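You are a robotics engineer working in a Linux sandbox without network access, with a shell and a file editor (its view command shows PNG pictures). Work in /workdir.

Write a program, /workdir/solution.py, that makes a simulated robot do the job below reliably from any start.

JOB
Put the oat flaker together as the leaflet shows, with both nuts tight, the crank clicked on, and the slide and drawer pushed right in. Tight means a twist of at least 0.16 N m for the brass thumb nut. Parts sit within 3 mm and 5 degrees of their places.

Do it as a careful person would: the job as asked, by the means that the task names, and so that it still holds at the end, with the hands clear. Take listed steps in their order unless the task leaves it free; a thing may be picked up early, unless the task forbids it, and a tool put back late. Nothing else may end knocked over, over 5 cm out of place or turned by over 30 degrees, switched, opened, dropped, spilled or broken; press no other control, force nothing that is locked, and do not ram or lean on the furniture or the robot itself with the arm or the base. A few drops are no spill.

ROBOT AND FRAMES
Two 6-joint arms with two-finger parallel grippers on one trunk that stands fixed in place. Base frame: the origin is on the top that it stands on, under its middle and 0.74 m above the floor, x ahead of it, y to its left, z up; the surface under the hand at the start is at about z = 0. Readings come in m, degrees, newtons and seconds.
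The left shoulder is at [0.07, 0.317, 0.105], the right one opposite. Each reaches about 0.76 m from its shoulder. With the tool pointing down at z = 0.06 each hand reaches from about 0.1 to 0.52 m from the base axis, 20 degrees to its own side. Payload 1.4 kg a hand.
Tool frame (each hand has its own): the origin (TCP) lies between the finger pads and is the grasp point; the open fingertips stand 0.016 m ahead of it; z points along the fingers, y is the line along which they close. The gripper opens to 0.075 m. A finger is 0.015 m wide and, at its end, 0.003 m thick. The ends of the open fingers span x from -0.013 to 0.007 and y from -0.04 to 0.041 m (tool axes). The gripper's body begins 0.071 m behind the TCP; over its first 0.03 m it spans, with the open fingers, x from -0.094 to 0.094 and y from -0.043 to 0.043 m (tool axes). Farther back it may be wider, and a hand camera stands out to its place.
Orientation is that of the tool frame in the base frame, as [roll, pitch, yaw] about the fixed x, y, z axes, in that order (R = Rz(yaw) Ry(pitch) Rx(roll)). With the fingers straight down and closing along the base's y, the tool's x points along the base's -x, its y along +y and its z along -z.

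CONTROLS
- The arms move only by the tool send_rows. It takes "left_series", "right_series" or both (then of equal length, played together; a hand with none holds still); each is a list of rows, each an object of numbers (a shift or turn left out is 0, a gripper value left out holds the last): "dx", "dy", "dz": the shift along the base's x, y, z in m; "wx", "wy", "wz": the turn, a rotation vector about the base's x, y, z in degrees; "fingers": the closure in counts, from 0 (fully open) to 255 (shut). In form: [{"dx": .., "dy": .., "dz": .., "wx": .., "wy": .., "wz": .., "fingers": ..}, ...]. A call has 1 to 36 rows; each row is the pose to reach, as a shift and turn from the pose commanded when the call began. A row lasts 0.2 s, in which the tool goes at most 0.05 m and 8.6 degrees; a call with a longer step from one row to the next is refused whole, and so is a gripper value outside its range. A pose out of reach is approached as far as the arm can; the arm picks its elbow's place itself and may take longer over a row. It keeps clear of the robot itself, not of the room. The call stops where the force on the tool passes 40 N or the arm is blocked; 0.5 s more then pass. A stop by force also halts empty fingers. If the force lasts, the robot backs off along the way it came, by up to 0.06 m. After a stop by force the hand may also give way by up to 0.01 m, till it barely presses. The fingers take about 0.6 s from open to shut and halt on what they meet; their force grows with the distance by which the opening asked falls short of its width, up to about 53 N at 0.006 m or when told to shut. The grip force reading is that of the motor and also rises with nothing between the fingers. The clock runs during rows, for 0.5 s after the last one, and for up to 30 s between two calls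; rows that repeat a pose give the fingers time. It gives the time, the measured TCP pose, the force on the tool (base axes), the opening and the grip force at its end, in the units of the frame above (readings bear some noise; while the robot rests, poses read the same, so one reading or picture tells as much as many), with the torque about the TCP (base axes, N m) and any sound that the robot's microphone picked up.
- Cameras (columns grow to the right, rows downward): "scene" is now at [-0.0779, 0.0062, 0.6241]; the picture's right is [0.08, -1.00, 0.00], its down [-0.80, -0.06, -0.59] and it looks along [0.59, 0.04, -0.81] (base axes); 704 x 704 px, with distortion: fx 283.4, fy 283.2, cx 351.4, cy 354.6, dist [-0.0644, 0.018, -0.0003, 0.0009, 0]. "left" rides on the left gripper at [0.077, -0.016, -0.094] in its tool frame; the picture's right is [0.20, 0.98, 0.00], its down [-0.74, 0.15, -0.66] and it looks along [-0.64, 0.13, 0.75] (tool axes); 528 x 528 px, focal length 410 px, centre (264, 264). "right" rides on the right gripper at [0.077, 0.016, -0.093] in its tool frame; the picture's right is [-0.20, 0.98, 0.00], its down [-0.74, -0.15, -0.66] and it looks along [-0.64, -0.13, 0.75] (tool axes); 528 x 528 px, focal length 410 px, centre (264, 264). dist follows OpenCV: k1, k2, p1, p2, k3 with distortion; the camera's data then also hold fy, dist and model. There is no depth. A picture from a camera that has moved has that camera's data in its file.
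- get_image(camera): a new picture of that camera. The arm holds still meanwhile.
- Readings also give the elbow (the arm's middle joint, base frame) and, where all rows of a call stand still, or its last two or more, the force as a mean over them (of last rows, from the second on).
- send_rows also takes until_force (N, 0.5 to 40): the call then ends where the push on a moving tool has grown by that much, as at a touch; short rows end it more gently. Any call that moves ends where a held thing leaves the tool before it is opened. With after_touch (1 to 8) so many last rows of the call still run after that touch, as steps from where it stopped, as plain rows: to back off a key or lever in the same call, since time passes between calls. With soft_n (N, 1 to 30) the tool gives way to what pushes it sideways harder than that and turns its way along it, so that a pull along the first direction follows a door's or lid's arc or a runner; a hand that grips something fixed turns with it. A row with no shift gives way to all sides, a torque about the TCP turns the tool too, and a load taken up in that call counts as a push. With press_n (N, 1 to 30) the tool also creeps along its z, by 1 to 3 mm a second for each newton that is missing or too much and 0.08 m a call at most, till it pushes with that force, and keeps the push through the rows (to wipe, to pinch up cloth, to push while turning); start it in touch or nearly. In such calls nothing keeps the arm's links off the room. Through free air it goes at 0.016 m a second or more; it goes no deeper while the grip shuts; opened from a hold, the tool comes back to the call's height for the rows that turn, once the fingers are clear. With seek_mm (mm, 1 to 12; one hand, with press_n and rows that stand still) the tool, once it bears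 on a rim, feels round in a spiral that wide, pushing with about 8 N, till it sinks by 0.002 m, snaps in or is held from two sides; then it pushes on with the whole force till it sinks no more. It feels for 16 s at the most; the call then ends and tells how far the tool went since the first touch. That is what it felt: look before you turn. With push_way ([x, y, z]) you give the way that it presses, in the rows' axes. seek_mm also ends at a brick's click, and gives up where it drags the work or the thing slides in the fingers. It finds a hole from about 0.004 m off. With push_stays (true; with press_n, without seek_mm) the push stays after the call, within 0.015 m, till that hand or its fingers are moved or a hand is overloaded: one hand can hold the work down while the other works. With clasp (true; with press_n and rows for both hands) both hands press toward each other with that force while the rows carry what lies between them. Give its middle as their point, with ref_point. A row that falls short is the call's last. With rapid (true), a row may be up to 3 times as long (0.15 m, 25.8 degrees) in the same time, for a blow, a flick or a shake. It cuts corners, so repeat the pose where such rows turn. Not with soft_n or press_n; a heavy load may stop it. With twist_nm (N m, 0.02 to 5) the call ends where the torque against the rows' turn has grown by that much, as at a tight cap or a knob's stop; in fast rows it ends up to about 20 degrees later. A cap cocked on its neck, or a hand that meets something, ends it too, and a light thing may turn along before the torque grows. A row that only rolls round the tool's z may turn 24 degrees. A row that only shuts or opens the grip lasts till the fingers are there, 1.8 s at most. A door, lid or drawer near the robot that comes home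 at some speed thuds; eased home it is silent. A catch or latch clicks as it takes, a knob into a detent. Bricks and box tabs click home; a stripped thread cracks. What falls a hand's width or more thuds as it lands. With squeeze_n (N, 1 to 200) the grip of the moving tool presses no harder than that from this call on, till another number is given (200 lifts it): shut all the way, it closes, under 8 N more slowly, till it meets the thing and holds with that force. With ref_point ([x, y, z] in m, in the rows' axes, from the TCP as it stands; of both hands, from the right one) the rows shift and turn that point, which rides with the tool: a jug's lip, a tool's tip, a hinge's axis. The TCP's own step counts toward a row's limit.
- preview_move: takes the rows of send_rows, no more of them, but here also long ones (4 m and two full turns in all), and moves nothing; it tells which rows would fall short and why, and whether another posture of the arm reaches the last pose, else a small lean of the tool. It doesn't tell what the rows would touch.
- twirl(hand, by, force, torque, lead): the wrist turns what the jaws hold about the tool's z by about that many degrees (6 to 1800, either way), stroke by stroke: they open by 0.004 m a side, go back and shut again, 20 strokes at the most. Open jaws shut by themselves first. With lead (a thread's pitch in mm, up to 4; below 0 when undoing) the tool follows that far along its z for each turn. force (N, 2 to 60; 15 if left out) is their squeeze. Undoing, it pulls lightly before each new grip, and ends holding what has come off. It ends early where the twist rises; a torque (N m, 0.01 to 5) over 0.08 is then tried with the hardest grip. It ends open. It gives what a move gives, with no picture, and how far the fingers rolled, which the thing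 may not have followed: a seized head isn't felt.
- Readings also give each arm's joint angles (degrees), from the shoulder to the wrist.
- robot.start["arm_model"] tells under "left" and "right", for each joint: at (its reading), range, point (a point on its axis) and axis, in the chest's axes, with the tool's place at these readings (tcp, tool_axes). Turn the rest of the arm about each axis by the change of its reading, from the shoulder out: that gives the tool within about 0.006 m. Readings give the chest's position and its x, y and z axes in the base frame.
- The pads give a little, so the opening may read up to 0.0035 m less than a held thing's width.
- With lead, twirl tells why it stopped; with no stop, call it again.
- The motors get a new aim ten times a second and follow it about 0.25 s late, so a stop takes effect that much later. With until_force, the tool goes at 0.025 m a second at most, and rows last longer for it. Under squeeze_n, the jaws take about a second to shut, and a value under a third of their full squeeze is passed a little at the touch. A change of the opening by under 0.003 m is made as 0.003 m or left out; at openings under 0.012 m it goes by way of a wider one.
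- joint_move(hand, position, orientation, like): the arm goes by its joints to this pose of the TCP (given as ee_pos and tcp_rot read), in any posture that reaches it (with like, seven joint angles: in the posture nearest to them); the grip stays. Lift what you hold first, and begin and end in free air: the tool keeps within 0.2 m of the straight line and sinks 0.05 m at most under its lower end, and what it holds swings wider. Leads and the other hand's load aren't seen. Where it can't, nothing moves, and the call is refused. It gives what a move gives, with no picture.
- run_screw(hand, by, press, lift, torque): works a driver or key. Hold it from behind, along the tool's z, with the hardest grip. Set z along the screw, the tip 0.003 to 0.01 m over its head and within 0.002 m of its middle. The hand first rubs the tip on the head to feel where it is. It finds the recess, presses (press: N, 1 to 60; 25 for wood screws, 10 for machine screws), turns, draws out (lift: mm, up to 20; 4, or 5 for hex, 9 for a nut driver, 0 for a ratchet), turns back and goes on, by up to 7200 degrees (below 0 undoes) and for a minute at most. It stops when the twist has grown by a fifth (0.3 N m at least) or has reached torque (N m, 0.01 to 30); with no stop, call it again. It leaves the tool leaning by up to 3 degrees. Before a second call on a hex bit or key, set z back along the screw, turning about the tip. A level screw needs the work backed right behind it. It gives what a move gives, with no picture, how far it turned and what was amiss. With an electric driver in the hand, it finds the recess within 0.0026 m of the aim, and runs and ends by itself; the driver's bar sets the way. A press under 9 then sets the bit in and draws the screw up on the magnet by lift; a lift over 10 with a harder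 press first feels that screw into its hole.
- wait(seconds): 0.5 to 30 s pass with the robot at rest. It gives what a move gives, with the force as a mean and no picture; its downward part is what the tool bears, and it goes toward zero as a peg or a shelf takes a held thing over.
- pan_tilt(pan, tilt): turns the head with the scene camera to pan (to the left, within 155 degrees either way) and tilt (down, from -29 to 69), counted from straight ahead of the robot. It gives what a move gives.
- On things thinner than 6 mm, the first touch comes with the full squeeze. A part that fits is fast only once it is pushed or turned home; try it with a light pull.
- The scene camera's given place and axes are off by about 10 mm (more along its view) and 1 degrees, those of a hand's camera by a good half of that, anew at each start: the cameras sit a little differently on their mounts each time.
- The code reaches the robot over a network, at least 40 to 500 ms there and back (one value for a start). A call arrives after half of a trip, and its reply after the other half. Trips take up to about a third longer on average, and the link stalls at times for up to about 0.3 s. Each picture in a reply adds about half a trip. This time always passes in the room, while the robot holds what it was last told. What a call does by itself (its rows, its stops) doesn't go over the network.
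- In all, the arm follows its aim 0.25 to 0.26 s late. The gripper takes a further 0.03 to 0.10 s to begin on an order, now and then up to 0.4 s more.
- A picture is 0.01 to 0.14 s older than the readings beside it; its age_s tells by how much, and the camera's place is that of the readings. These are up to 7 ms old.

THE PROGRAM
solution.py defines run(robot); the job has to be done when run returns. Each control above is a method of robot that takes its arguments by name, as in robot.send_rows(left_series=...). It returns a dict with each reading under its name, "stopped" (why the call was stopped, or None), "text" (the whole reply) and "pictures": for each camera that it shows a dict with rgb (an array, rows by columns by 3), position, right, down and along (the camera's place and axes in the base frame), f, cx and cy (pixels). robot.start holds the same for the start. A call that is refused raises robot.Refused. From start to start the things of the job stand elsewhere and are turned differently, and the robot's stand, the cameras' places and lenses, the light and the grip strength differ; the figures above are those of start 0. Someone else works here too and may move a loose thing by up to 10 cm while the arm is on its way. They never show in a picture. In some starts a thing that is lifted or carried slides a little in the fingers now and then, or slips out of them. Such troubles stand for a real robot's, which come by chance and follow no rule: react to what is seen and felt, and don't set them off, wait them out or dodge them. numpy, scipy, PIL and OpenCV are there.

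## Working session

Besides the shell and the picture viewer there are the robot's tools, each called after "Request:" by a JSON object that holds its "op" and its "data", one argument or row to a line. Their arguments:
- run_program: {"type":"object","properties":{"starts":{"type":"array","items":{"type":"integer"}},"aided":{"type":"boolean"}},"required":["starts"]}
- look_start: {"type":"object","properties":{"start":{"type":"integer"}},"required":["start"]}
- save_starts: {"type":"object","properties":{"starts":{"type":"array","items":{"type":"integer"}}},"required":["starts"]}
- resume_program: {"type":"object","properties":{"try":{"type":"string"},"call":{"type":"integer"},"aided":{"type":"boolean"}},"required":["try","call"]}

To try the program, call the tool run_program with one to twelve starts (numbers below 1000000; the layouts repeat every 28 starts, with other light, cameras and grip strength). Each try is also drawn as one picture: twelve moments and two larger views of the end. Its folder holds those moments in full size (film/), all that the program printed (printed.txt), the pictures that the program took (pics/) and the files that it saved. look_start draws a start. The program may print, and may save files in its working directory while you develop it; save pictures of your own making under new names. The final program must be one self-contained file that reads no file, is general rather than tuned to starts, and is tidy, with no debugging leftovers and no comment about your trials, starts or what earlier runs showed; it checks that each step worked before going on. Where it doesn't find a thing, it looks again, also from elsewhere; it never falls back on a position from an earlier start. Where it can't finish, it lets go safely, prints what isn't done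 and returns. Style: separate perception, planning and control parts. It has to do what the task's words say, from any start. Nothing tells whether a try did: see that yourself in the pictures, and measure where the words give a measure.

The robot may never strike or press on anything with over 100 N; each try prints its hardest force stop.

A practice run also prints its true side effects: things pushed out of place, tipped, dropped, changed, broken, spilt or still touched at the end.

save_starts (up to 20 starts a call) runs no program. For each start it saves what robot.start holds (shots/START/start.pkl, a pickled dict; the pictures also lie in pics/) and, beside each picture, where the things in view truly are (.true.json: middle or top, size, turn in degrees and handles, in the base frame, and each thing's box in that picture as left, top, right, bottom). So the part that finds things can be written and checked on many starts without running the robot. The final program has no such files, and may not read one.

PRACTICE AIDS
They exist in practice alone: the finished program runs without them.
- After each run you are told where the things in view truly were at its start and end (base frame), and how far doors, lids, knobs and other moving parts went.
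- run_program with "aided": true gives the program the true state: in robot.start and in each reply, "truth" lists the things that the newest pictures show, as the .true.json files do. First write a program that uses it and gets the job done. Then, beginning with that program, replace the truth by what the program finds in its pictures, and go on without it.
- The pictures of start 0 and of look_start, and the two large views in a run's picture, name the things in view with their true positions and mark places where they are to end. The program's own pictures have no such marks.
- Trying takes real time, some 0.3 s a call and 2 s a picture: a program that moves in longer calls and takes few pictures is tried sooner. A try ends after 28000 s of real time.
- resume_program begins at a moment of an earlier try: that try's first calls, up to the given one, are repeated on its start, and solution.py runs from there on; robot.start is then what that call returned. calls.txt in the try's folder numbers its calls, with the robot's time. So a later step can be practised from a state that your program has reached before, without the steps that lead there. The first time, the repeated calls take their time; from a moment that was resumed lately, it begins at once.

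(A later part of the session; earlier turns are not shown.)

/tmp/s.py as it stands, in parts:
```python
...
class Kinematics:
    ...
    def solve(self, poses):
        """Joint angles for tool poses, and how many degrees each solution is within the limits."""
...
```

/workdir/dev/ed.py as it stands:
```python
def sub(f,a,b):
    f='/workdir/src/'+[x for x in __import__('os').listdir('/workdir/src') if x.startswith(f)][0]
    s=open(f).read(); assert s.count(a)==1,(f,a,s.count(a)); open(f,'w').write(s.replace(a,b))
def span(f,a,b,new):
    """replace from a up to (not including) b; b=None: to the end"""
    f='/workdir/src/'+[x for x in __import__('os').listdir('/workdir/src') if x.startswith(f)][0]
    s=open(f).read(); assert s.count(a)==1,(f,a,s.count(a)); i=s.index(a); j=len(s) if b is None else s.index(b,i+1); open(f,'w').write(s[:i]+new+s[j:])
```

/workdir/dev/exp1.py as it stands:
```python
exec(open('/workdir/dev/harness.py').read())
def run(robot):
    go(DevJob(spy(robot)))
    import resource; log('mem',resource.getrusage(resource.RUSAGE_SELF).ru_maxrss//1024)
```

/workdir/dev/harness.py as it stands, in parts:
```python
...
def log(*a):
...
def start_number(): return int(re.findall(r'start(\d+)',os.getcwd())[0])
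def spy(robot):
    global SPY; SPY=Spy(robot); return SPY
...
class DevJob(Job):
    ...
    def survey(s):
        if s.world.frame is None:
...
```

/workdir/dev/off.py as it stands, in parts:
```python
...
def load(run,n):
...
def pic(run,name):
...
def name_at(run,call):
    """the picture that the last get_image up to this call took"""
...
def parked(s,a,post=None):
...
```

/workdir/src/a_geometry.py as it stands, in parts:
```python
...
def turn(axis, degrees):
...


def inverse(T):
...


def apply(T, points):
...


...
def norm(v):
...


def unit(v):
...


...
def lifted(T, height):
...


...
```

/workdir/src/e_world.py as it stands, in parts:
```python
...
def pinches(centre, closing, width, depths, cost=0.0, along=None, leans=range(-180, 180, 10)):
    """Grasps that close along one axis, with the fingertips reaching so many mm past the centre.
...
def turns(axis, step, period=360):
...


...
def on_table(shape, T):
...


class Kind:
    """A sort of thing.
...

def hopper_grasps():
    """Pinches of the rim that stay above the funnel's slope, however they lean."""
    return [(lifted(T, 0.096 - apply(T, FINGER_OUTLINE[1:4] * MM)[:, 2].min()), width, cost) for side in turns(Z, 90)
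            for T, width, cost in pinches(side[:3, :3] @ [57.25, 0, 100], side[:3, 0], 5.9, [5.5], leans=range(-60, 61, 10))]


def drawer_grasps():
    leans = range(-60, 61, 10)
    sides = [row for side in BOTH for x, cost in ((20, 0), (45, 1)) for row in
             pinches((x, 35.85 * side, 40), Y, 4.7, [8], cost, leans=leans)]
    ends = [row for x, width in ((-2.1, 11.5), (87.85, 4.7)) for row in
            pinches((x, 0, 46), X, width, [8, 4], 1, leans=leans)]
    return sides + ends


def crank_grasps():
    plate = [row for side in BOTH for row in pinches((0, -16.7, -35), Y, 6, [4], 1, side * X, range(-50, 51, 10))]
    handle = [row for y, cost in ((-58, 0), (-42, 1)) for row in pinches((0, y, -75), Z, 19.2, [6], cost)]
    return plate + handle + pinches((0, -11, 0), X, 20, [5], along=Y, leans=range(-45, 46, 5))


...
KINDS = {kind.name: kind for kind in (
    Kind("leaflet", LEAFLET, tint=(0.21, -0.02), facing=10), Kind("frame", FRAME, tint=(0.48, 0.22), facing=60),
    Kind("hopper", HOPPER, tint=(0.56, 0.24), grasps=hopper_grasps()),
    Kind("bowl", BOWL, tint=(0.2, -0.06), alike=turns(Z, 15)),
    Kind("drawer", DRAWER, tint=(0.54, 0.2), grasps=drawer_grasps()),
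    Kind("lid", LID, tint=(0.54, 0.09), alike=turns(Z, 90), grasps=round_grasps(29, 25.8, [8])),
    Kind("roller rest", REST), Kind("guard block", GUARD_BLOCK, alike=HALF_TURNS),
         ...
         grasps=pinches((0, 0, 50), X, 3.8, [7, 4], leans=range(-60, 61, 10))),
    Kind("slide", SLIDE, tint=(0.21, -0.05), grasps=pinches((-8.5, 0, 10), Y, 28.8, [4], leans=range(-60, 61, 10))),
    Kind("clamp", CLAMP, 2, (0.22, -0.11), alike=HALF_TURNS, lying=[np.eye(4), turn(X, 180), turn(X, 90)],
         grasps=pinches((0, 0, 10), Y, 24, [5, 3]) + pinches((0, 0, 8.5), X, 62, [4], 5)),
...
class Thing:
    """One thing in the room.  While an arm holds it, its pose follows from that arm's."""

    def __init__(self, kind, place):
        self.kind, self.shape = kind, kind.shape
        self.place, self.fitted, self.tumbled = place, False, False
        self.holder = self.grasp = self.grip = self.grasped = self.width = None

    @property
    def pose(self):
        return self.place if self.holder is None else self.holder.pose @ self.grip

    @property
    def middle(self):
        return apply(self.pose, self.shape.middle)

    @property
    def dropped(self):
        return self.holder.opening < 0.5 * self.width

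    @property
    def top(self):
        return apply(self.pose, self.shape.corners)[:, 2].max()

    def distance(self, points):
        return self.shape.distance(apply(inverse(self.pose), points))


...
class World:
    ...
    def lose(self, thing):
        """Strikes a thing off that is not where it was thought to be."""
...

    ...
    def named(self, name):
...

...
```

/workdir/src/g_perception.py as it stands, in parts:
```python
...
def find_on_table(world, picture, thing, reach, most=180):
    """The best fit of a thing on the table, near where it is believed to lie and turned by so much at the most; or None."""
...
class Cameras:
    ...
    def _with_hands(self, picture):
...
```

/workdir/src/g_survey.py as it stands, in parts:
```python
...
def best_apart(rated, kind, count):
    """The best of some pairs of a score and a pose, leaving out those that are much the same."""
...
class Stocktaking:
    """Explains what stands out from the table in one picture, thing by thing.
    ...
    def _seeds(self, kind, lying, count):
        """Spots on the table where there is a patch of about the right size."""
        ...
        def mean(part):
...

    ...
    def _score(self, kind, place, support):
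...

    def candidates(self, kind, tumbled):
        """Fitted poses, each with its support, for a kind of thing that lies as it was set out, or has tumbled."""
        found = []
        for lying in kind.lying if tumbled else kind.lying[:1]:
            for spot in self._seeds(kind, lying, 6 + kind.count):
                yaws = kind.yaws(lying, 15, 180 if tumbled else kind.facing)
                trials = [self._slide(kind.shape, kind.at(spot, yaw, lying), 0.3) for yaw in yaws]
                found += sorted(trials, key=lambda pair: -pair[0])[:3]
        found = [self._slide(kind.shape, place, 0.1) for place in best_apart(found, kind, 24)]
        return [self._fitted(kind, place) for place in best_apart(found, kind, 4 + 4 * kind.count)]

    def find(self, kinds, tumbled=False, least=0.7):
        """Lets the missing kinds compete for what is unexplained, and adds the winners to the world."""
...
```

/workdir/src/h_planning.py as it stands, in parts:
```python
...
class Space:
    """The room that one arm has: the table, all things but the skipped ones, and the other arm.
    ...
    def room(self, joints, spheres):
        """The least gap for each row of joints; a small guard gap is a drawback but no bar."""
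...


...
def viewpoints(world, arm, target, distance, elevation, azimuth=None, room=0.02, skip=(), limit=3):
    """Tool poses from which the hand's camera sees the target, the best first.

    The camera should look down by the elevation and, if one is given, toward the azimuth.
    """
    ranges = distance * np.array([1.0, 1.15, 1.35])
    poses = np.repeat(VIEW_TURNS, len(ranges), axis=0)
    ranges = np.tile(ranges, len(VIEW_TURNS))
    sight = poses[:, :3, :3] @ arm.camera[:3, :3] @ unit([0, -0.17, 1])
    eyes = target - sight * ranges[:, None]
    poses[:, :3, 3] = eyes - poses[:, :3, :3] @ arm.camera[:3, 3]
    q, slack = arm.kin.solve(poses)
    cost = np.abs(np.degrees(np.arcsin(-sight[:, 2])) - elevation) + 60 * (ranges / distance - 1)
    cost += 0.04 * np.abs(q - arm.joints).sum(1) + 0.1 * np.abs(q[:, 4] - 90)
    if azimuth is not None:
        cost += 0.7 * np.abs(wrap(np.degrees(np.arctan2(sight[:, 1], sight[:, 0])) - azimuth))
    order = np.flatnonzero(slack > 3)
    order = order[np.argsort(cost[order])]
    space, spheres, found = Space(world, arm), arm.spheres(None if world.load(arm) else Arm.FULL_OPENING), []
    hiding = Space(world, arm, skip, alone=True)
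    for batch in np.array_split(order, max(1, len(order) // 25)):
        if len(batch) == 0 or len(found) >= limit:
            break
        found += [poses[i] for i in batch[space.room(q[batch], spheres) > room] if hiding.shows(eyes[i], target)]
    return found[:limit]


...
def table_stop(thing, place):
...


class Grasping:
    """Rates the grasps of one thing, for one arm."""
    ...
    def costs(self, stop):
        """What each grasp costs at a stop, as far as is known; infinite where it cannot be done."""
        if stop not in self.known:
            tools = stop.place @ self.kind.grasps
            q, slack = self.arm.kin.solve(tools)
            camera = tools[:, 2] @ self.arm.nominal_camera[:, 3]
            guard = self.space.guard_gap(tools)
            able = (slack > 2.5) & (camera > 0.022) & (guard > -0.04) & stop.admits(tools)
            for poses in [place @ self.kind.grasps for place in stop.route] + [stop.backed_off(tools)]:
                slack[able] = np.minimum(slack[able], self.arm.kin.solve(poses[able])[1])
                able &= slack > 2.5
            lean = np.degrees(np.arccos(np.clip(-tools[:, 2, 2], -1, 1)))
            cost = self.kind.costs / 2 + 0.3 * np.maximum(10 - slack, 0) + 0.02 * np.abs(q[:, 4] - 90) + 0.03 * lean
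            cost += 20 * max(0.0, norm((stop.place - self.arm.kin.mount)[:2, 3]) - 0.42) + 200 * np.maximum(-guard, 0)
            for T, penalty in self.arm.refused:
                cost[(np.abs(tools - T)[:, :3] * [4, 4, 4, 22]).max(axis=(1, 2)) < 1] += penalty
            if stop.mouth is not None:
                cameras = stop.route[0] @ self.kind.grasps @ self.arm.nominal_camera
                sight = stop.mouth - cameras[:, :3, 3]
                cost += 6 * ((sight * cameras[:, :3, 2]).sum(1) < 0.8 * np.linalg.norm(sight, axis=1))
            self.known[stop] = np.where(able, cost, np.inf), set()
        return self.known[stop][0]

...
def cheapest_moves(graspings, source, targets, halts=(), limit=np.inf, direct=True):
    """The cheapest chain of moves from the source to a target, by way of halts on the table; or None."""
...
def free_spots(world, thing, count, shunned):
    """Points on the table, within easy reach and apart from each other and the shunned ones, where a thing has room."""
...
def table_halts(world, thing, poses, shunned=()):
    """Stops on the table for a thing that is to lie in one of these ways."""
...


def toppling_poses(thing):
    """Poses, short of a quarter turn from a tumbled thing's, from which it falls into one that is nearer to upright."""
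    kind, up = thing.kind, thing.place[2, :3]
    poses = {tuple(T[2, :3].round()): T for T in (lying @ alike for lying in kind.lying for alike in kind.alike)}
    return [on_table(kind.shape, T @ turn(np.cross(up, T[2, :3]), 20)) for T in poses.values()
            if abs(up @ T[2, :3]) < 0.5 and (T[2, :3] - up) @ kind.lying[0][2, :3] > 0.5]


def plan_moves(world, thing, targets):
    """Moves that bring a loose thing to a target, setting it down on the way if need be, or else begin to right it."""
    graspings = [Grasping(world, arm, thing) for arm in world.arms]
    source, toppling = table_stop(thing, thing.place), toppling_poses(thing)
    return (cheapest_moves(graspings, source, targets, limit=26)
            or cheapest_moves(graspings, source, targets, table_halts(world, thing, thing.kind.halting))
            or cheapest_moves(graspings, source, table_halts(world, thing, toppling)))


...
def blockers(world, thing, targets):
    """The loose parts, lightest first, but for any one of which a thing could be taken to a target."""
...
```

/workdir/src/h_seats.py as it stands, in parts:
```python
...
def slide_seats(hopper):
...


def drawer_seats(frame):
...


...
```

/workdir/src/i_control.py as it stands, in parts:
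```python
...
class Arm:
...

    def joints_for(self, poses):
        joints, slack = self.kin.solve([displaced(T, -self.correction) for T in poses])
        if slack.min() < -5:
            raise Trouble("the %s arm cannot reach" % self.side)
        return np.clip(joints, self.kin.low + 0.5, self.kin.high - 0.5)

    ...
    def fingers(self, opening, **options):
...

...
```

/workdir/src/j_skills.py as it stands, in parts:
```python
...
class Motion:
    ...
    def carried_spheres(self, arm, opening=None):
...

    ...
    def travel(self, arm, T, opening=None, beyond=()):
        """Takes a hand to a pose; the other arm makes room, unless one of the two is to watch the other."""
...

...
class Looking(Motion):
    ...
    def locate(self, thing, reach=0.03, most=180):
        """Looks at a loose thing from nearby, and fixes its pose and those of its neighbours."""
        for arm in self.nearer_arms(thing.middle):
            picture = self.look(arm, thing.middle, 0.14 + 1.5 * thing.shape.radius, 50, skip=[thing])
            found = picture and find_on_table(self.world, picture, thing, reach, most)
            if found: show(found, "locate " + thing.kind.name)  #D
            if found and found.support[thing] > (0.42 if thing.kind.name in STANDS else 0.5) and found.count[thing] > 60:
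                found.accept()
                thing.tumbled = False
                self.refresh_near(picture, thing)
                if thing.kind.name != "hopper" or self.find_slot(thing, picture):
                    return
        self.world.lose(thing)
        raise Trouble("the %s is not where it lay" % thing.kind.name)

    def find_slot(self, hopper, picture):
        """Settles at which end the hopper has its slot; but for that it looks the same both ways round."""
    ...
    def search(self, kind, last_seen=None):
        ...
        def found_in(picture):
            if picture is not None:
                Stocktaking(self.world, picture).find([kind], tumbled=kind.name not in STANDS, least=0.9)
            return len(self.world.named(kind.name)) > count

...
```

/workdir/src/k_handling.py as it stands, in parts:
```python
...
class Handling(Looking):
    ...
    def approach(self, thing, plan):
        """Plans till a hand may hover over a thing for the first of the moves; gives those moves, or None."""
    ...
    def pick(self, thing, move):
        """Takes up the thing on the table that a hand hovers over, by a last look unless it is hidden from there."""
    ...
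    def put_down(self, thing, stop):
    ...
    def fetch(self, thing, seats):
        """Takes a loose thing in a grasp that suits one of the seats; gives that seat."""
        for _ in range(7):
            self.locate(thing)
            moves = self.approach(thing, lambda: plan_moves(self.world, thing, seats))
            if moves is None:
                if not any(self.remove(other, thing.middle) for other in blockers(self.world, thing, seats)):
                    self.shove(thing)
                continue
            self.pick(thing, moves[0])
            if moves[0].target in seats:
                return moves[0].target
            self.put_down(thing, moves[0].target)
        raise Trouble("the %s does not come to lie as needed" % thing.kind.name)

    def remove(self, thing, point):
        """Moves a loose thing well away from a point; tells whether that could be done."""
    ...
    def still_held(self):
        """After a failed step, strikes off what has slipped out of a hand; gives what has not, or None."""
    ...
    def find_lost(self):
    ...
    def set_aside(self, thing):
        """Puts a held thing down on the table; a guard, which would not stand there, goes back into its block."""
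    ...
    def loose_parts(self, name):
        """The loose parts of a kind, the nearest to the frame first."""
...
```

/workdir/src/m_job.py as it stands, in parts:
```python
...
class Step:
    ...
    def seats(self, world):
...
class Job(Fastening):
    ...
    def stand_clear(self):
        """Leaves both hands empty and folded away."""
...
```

View /workdir/view/a.png

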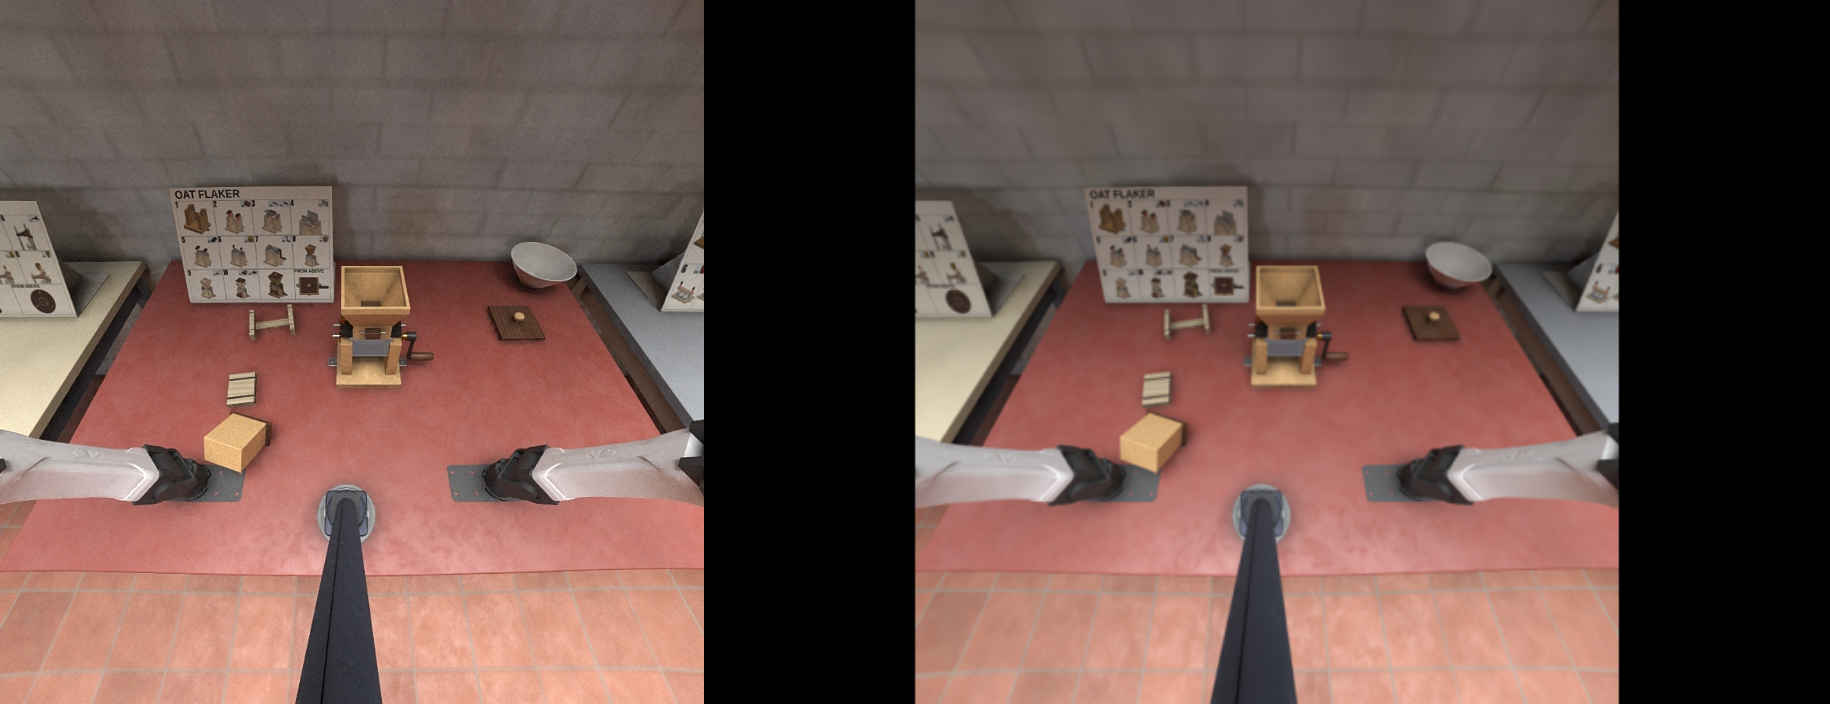

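```bash
cd /workdir; sed -n '/^def hopper_shape/,/^def rest_shape/p' src/c_parts.py; grep -n "HOPPER_TOP\b.*=\|MOUTH *=\|HOPPER_FRONT.*=" src/c_parts.py | head; cat > /tmp/a.py <<'E'
exec(open('/workdir/dev/off.py').read())
from scipy.spatial import ConvexHull
rng=np.random.default_rng(0)
for n in ('drawer','hopper','slide','lid','guard','crank','long roller'):
    sh=KINDS[n].shape; P=rng.uniform(sh.low,sh.high,(200000,3)); c=P[sh.distance(P)<=1e-6].mean(0)
    H=ConvexHull(sh.corners); eq=np.unique(H.equations.round(3),axis=0); out=[]
    for e in eq:
        nrm=unit(e[:3]); h=sh.corners@nrm; pts=sh.corners[h>h.max()-2e-4]; u=unit(np.cross(nrm,[.3,.5,.8])); v=np.cross(nrm,u)
        try: F=ConvexHull(np.c_[(pts-c)@u,(pts-c)@v])
        except Exception: continue
        m=-F.equations[:,2].max(); 
        if m>0.001 and all(norm(nrm-o[1])>.02 for o in out): out.append((np.degrees(np.arctan2(m,h.max()-c@nrm)),nrm))
    print(n,(c*1e3).round(),[(round(a),list((-b).round(3))) for a,b in sorted(out,key=lambda r:-r[0])[:9]])
E
python3 /tmp/a.py | sed 's/np.float64//g'; cat /tmp/feas_old.txt | wc -l
```

```text
def hopper_shape():
    solids = [block((31.8 * end, 35.2 * end), (-36, 36), (-6, 0), 0.5) for end in BOTH]
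    sections = ((HOPPER_FRONT, 37.8, 40), (31.9, 20.8, 40), (60.2, 60.2, 92.7), (54.3, 54.3, 92.7))
    for side in BOTH:
        wall = (54.3 * side, 60.2 * side)
        solids += [block(wall, (-60.2, 60.2), (92.7, HOPPER_TOP)), block((-54.3, 54.3), wall, (92.7, HOPPER_TOP)),
                   block((31.9 * side, HOPPER_FRONT * side), (-37.8, 37.8), (0, 40)),
                   block((-31.9, 31.9), (20.8 * side, 37.8 * side), (0, 40)),
                   Solid([(x * side, y * end, z) for x, y, z in sections for end in BOTH]),
                   Solid([(x * end, y * side, z) for x, y, z in sections for end in BOTH])]
    slot = [(-HOPPER_FRONT, 26.4 * side, MOUTH[level]) for side, level in ((1, 0), (-1, 0), (-1, 1), (1, 1), (1, 0))]
    return Shape(solids, [slot])


def slide_shape():
    return Shape([block((0, 78.2), (-25.5, 25.5), (0, 3.4)), block((-15.5, 0), (-14.45, 14.45), (0, 17.2))], spacing=0.0012)


def drawer_shape():
    solids = [block((0, 90.2), (-38.2, 38.2), (0, 3.5)), block((-7.85, 0), (-45.9, 45.9), (0, 56.5))]
    solids += [block((0, 90.2), (38.2 * side, 33.5 * side), (3.5, 51.2)) for side in BOTH]
    solids += [block(xs, (-33.5, 33.5), (3.5, 51.2)) for xs in ((0, 3.7), (85.5, 90.2))]
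    return Shape(solids + [rod(0, (0, 29.8), 5.5, (-7.85, -18.7), 0.5, 18), knob(0, (0, 29.8), 11, -18.7, -30.1)])


def lid_shape():
    return Shape([block((-61.2, 61.2), (-61.2, 61.2), (0, 7.8)), block((-53.2, 53.2), (-53.2, 53.2), (-6, 0), 0.3),
                  rod(2, (0, 0), 6.1, (7.8, 25.5), 0.5, 18), knob(2, (0, 0), 12.9, 25.5, 32.7)])


def rest_shape():
8:HOPPER_TOP, HOPPER_FRONT, MOUTH = 106.2, 42.0, (20.1, 25.0)
drawer [29. -0. 23.] [(58, [(0.0), (0.0), (1.0)]), (45, [(-0.059), (0.0), (-0.998)]), (28, [(-0.085), (0.996), (0.0)]), (28, [(-0.085), (-0.996), (-0.0)]), (21, [(-1.0), (0.0), (0.0)]), (8, [(0.861), (0.509), (-0.0)]), (8, [(0.861), (-0.509), (-0.0)]), (1, [(1.0), (0.0), (-0.0)])]
hopper [ 0. -0. 50.] [(47, [(-0.0), (-0.0), (-1.0)]), (39, [(-0.0), (0.972), (0.235)]), (39, [(-0.0), (-0.972), (0.235)]), (39, [(-0.981), (0.0), (0.193)]), (39, [(0.981), (0.0), (0.193)]), (32, [(0.0), (0.0), (1.0)])]
slide [22.  0.  4.] [(81, [(0.0), (0.0), (1.0)]), (63, [(-0.174), (0.0), (-0.985)]), (6, [(1.0), (-0.0), (-0.0)])]
lid [0. 0. 2.] [(81, [(-0.0), (-0.0), (1.0)]), (18, [(-0.0), (0.0), (-1.0)]), (6, [(-0.0), (-0.437), (-0.9)]), (6, [(-0.437), (0.0), (-0.9)]), (6, [(0.437), (-0.0), (-0.9)]), (6, [(-0.0), (0.437), (-0.9)]), (2, [(-0.06), (0.377), (-0.924)]), (2, [(0.377), (-0.06), (-0.924)]), (2, [(0.06), (0.377), (-0.924)])]
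guard [ 0. -0. 30.] [(86, [(-1.0), (0.0), (0.0)]), (86, [(1.0), (0.0), (0.0)]), (4, [(0.0), (0.0), (1.0)]), (4, [(0.0), (0.0), (-1.0)]), (3, [(-0.0), (1.0), (-0.0)]), (2, [(-0.0), (-1.0), (0.0)])]
crank [ -0. -32. -51.] [(59, [(1.0), (0.0), (0.005)]), (58, [(-1.0), (-0.0), (0.005)]), (8, [(0.037), (-0.981), (0.188)]), (6, [(-0.021), (-0.982), (0.188)]), (4, [(0.066), (-0.98), (0.188)]), (4, [(-0.066), (-0.98), (0.188)]), (3, [(0.188), (-0.964), (0.188)]), (3, [(-0.188), (-0.964), (0.188)])]
long roller [ 0. -3. -0.] [(6, [(-0.944), (-0.0), (0.33)]), (6, [(-0.112), (-0.0), (0.994)]), (6, [(-0.847), (0.0), (0.532)]), (6, [(0.532), (0.0), (-0.847)]), (6, [(-0.707), (-0.0), (0.707)]), (6, [(-0.33), (0.0), (0.944)]), (6, [(-0.532), (-0.0), (0.847)]), (6, [(-0.33), (-0.0), (-0.944)]), (6, [(0.112), (0.0), (-0.994)])]
12
```

```bash
cd /workdir; cat > /tmp/e.py <<'E'
exec(open('/workdir/dev/ed.py').read())
sub('h_planning','''            for T, penalty in self.arm.refused:
                cost[(np.abs(tools - T)[:, :3] * [4, 4, 4, 22]).max(axis=(1, 2)) < 1] += penalty
''','''            cost += self.arm.penalties(tools)
''')
sub('h_planning','''    order = np.flatnonzero(slack > 3)
''','''    order = np.flatnonzero((slack > 3) & np.isfinite(arm.penalties(poses)))
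''')
sub('i_control','''    def joints_for(self''','''    def penalties(self, tools):
        """What it costs for each of some poses that the tool has met with trouble at or near it."""
        costs = np.zeros(len(tools))
        for T, penalty in self.refused:
            costs[(np.abs(tools - T)[:, :3] * [4, 4, 4, 22]).max(axis=(1, 2)) < 1] += penalty
        return costs

    def joints_for(self''')
span('e_world','def hopper_grasps','def crank_grasps','''def hopper_grasps():
    """Pinches of the rim that stay above the funnel's slope, however they lean, and of the neck."""
    leans = range(-60, 61, 10)
    rim = [(lifted(T, 0.096 - apply(T, FINGER_OUTLINE[1:4] * MM)[:, 2].min()), width, cost) for side in turns(Z, 90)
           for T, width, cost in pinches(side[:3, :3] @ [57.25, 0, 100], side[:3, 0], 5.9, [5.5], leans=leans)]
    return rim + [row for side in BOTH for row in pinches((0, 29.3 * side, 8), Y, 17, [8], along=Z, leans=leans)]


def drawer_grasps():
    leans = range(-60, 61, 10)
    sides = [row for side in BOTH for x, cost in ((20, 0), (45, 1)) for row in
             pinches((x, 35.85 * side, 40), Y, 4.7, [8], cost, leans=leans)]
    ends = [row for x, width in ((-2.1, 11.5), (87.85, 4.7)) for row in
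            pinches((x, 0, 46), X, width, [8, 4], 1, leans=leans)]
    knob = [row for spin in turns(X, 22.5, 180) for row in
            pinches((-24.4, 0, 29.8), spin[:3, 1], 22, [4], 12, X, range(-80, 81, 20))]
    return sides + ends + knob


''')
sub('e_world','''    Kind("hopper", HOPPER, tint=(0.56, 0.24), grasps=hopper_grasps()),
''','''    Kind("hopper", HOPPER, tint=(0.56, 0.24), grasps=hopper_grasps(),
         lying=[np.eye(4), turn(X, 76.4), turn(X, -76.4), turn(Y, 78.9), turn(Y, -78.9), turn(X, 180)]),
''')
sub('e_world','''    Kind("drawer", DRAWER, tint=(0.54, 0.2), grasps=drawer_grasps()),
''','''    Kind("drawer", DRAWER, tint=(0.54, 0.2), grasps=drawer_grasps(),
         lying=[np.eye(4), *(turn(Y, 4.9) @ turn(X, 90 * side) for side in BOTH), turn(Y, 90), turn(Y, 176.6)]),
''')
sub('e_world','''    Kind("slide", SLIDE, tint=(0.21, -0.05), grasps=pinches((-8.5, 0, 10), Y, 28.8, [4], leans=range(-60, 61, 10))),
''','''    Kind("slide", SLIDE, tint=(0.21, -0.05), grasps=pinches((-8.5, 0, 10), Y, 28.8, [4]), lying=[np.eye(4), turn(Y, 170)]),
''')
E
python3 /tmp/e.py; cat > /tmp/a.py <<'E'
exec(open('/workdir/dev/off.py').read())
for n in ('hopper','drawer','slide'): print(n,len(KINDS[n].grasps),[T[2,:3].round(3) for T in KINDS[n].lying])
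s=load('057_start76',760)
for a in s.arms: parked(s,a); a.refused=[]
w=s.world; rng=np.random.default_rng(1)
for n in ('slide','drawer','hopper'):
    st=[x for x in s.steps if x.name==n][0]; seats=st.seats(w); th=w.named(n)[0]; keep=th.place; th.fitted=False
    for li,ly in enumerate(th.kind.lying):
        out=[]
        for spot in ((.2,.05),(.3,-.33),(.36,.12),(.25,.42)):
            th.place=th.kind.at(np.array([*spot,0]),rng.uniform(0,360),ly); t=time.process_time(); ms=plan_moves(w,th,seats)
            out.append(('XX' if ms is None else ''.join(m.arm.side[0] for m in ms)+('' if ms[-1].target in seats else '(%.1f)'%ms[-1].target.place[2,2]))+' %.0fs'%(time.process_time()-t))
        print(n,li,out,flush=True)
    th.place=keep
E
python3 /tmp/a.py; cat /tmp/feas_old.txt | wc -l
```

```text
hopper 104 [array([0., 0., 1.]), array([0.  , 0.97, 0.23]), array([ 0.  , -0.97,  0.23]), array([-0.98,  0.  ,  0.19]), array([0.98, 0.  , 0.19]), array([ 0.,  0., -1.])]
drawer 254 [array([0., 0., 1.]), array([-0.09,  1.  ,  0.  ]), array([-0.09, -1.  ,  0.  ]), array([-1.,  0.,  0.]), array([-0.06,  0.  , -1.  ])]
slide 47 [array([0., 0., 1.]), array([-0.17,  0.  , -0.98])]
slide 0 ['rr 1s', 'r 0s', 'll 1s', 'l 0s']
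slide 1 ['XX 0s', 'XX 0s', 'XX 0s', 'XX 0s']
drawer 0 ['lr 1s', 'r 0s', 'r 0s', 'l 0s']
drawer 1 ['l 0s', 'rr 1s', 'XX 0s', 'lr 1s']
drawer 2 ['rr 1s', 'r 0s', 'r 0s', 'lr 1s']
drawer 3 ['r 0s', 'l 1s', 'r 0s', 'l(0.9) 1s']
drawer 4 ['l(-0.3) 1s', 'r(-0.3) 1s', 'l(-0.3) 1s', 'l(-0.3) 1s']
hopper 0 ['r 0s', 'r 0s', 'lr 0s', 'l 0s']
hopper 1 ['lr 0s', 'rr 0s', 'lr 0s', 'l 0s']
hopper 2 ['ll 0s', 'r 0s', 'XX 0s', 'll 0s']
hopper 3 ['rr 0s', 'XX 0s', 'll 0s', 'l 0s']
hopper 4 ['lr 0s', 'XX 0s', 'XX 0s', 'lr 0s']
hopper 5 ['r(-0.1) 1s', 'r(-0.1) 1s', 'l(-0.1) 1s', 'l(-0.1) 1s']
28
```

```bash
cd /workdir; cat > /tmp/e.py <<'E'
exec(open('/workdir/dev/ed.py').read())
span('h_planning','def toppling_poses','def plan_moves','''def toppling_poses(thing):
    """Poses, not too far turned from a tumbled thing's, from which it falls into one that is nearer to upright."""
    kind, up = thing.kind, thing.place[2, :3]
    poses = {tuple(T[2, :3].round()): T for T in (lying @ alike for lying in kind.lying for alike in kind.alike)}
    tipped = [T @ turn(np.cross(up, T[2, :3]), 20) for T in poses.values()
              if abs(up @ T[2, :3]) < 0.5 and (T[2, :3] - up) @ kind.lying[0][2, :3] > 0.5]
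    if not tipped and up[2] < -0.9:
        tipped = [turn(Y, 55 * side) for side in BOTH]
    return [on_table(kind.shape, T) for T in tipped]


''')
sub('j_skills','''                if thing.kind.name != "hopper" or self.find_slot(thing, picture):
                    return
''','''                if thing.kind.name != "hopper" or thing.askew or self.find_slot(thing, picture):
                    return
''')
sub('e_world','''    @property
    def top(self):''','''    @property
    def askew(self):
        """Whether it lies otherwise than it usually does."""
        return self.pose[2, :3] @ self.kind.lying[0][2, :3] < 0.99

    @property
    def top(self):''')
sub('k_handling','''            moves = self.approach(thing, lambda: plan_moves(self.world, thing, seats))
            if moves is None:
                if not any(self.remove(other, thing.middle) for other in blockers(self.world, thing, seats)):
''','''            targets = [] if thing.kind.name == "hopper" and thing.askew else seats
            moves = self.approach(thing, lambda: plan_moves(self.world, thing, targets))
            if moves is None:
                if not any(self.remove(other, thing.middle) for other in blockers(self.world, thing, targets)):
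''')
sub('k_handling','''        """Takes a loose thing in a grasp that suits one of the seats; gives that seat."""''','''        """Takes a loose thing in a grasp that suits one of the seats; gives that seat.

        A hopper is stood up first, since only then can its front be told from its back.
        """''')
E
python3 /tmp/e.py; cat > /tmp/a.py <<'E'
exec(open('/workdir/dev/off.py').read())
run='057_start76'; s=load(run,820); w=s.world
for a in s.arms: parked(s,a,BEHIND); a.refused=[]
w.things.remove(w.named('drawer')[0])
p=pic(run,name_at(run,887)); p.pose=p.pose@s.cameras.head_error; p=s.cameras._with_hands(p)
t=time.time(); Stocktaking(w,p).find([KINDS['drawer']],tumbled=True,least=.9); d=w.named('drawer')[0]; print(d.middle,d.place[2,:3],time.time()-t)
for a in s.arms: parked(s,a)
ms=plan_moves(w,d,drawer_seats(w.frame)); print(ms and [(m.arm.side,m.target.place[2,:3]) for m in ms])
th=w.named('slide')[0]; th.fitted=False; rng=np.random.default_rng(1); seats=slide_seats(w.named('hopper')[0])
for spot in ((.2,.05),(.3,-.33),(.36,.12),(.25,.42)):
    th.place=th.kind.at(np.array([*spot,0]),rng.uniform(0,360),th.kind.lying[1]); ms=plan_moves(w,th,seats); print(ms and [(m.arm.side,m.target.place[2,:3]) for m in ms])
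E
python3 /tmp/a.py; tail -2 /tmp/log.txt; python3 dev/feas.py all > /tmp/feas_new.txt 2>&1; python3 - <<'E'
for a,b in zip(open('/tmp/feas_old.txt'),open('/tmp/feas_new.txt')):
    A,B=a.split()[2:-1],b.split()[2:-1]; d=[(x,y) for x,y in zip(A,B) if len(x)!=len(y) or 'XX' in x+y]
    if d: print(a.split()[0],d)
E
```

```text
[955 0s r14 c15]   fit align hopper 0.29/731 x [[-0.6, 5.8, -8.2, -1.1, -0.8, -0.8]]
[955 0s r15 c16]   fit align hopper 0.57/931 x [[-1.0, 1.6, 1.3, -0.1, 0.0, -0.4]]
10 [('bu:XX', 'bu:XX'), ('bu:l', 'bu:lr'), ('dr:rr', 'dr:r')]
16 [('dr:rr', 'dr:r')]
18 [('bu:l', 'bu:lr')]
21 [('dr:rr', 'dr:r')]
26 [('dr:rr', 'dr:r')]Traceback (most recent call last):
  File "/tmp/a.py", line 6, in <module>
    t=time.time(); Stocktaking(w,p).find([KINDS['drawer']],tumbled=True,least=.9); d=w.named('drawer')[0]; print(d.middle,d.place[2,:3],time.time()-t)
                                                                                     ~~~~~~~~~~~~~~~~~^^^
IndexError: list index out of range
```

```bash
cd /workdir; sed -i 's/22, \[4\], 12, X, range/22, [4], 40, X, range/' src/e_world.py; cat > /tmp/a.py <<'E'
exec(open('/workdir/dev/off.py').read())
run='057_start76'; s=load(run,820); w=s.world
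for a in s.arms: parked(s,a,BEHIND); a.refused=[]
w.things.remove(w.named('drawer')[0])
p=pic(run,name_at(run,887)); p.pose=p.pose@s.cameras.head_error; p=s.cameras._with_hands(p)
S=Stocktaking(w,p); k=KINDS['drawer']; print(w.table, np.round(S._seeds(k,k.lying[4],7),2)[:,:2].tolist())
for place,sup in S.candidates(k,True): print(apply(place,k.shape.middle)*1e3,place[2,:3],round(sup,2),round(S._score(k,place,sup),2))
cv2.imwrite('/workdir/view/a.png',((S.map+1)*127).astype(np.uint8))
E
python3 /tmp/a.py
```

```text
[[ 0.05 -0.66]
 [ 0.73  0.6 ]] [[0.15, 0.22], [0.13, 0.3], [0.13, 0.14], [0.63, 0.56], [0.55, 0.58], [0.07, 0.22], [0.47, 0.56]]
[147.35 229.84  28.25] [-0. -0.  1.] 0.35 0.86
[141.49 232.8   26.48] [-0.06  0.   -1.  ] 0.33 0.85
[141.74 212.12  28.25] [0. 0. 1.] 0.36 0.87
[134.43 210.38  26.48] [-0.06  0.   -1.  ] 0.38 0.89
[139.08 232.74  28.25] [-0. -0.  1.] 0.26 0.79
[132.5  205.11  43.2 ] [-0.09  1.    0.  ] 0.36 0.85
[130.68 211.81  26.48] [-0.06 -0.   -1.  ] 0.32 0.8
[129.61 218.05  43.2 ] [-0.09  1.    0.  ] 0.26 0.78
```

View /workdir/view/a.png

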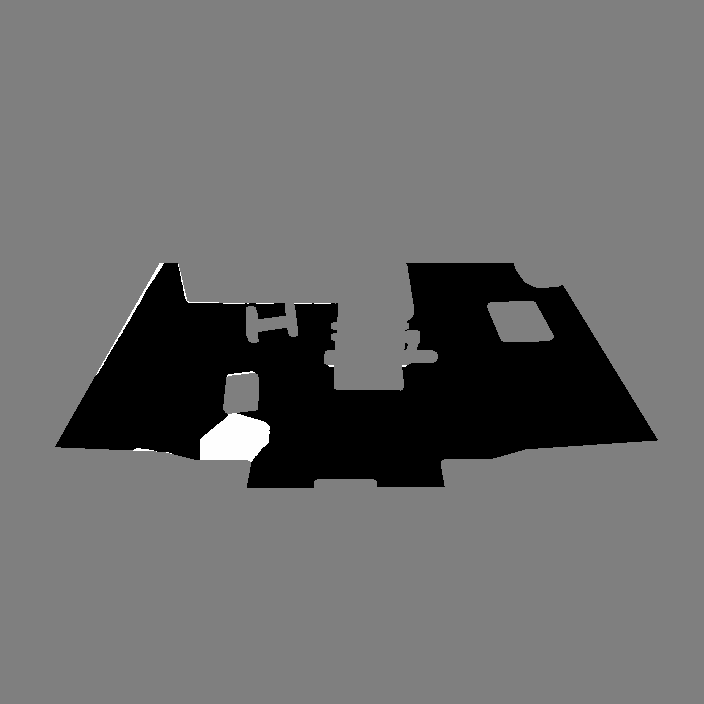

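```bash
cd /workdir; cat > /tmp/e.py <<'E'
exec(open('/workdir/dev/ed.py').read())
sub('g_survey','best_apart(found, kind, 4 + 4 * kind.count)]','best_apart(found, kind, 20 if tumbled else 4 + 4 * kind.count)]')
sub('j_skills','''                Stocktaking(self.world, picture).find([kind], tumbled=kind.name not in STANDS, least=0.9)
''','''                least = 0.9 if kind.shape.radius < 0.04 else 0.8
                Stocktaking(self.world, picture).find([kind], kind.name not in STANDS, least)
''')
sub('j_skills','find_on_table(self.world, picture, thing, reach, most)','find_on_table(self.world, picture, thing, reach + 0.015 * thing.tumbled, most)')
E
python3 /tmp/e.py; cat > dev/drops.py <<'E'
exec(open('/workdir/dev/harness.py').read())
def drop(s,name,rng):
    w=s.world; th=s.loose_parts(name)[0]; s.locate(th)
    mv=s.approach(th,lambda: cheapest_moves([Grasping(w,a,th) for a in w.arms],table_stop(th,th.place),table_halts(w,th,th.kind.halting)))
    s.pick(th,mv[0]); a=th.holder
    spots=free_spots(w,th,3,())
    for _ in range(3000):
        R=pose(rotation=Rotation.random(random_state=rng.integers(1e9)).as_matrix())
        if R[2,2]>.1: continue
        P=pose(spots[rng.integers(len(spots))]+[0,0,.11+.05*rng.random()]-apply(R,th.shape.middle))@R; T=P@inverse(th.grip)
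        q,sl=a.kin.solve([T])
        if sl[0]>5 and Space(w,a).room(q,s.carried_spheres(a))[0]>.03:
            try: s.travel(a,T); break
            except Barred: pass
    log('DROP',name,th.middle*1e3,th.pose[2,:3]); a.fingers(.075); s.still_held()
    if th in w.things: a.weight,th.place,th.holder=0.,th.pose,None; w.lose(th)
def run(robot):
    s=DevJob(spy(robot)); s.survey(); rng=np.random.default_rng(start_number()); w=s.world
    for name in (['drawer','slide','hopper']*2)[start_number()%3:][:3]:
        try: drop(s,name,rng)
        except Exception: log('NODROP',traceback.format_exc()); continue
        for attempt in range(5):
            try:
                held=s.still_held()
                if held: s.set_aside(held)
                s.find_lost(); th=s.loose_parts(name)[0]; s.locate(th); log('LIES',name,th.middle*1e3,th.place[2,:3])
                if th.askew:
                    st=s.fetch(th,table_halts(w,th,th.kind.halting)); s.put_down(th,st); s.locate(th)
                log('RECOVERED',name,th.place[2,:3]); break
            except Exception: log('TROUBLE',name,sys.exc_info()[1] if isinstance(sys.exc_info()[1],Trouble) else 'BUG '+traceback.format_exc())
    s.stand_clear(); log('END')
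E
cp dev/drops.py dev/exp1.py; cat solution.py
```

```text
exec(open('/workdir/dev/exp1.py').read())
```

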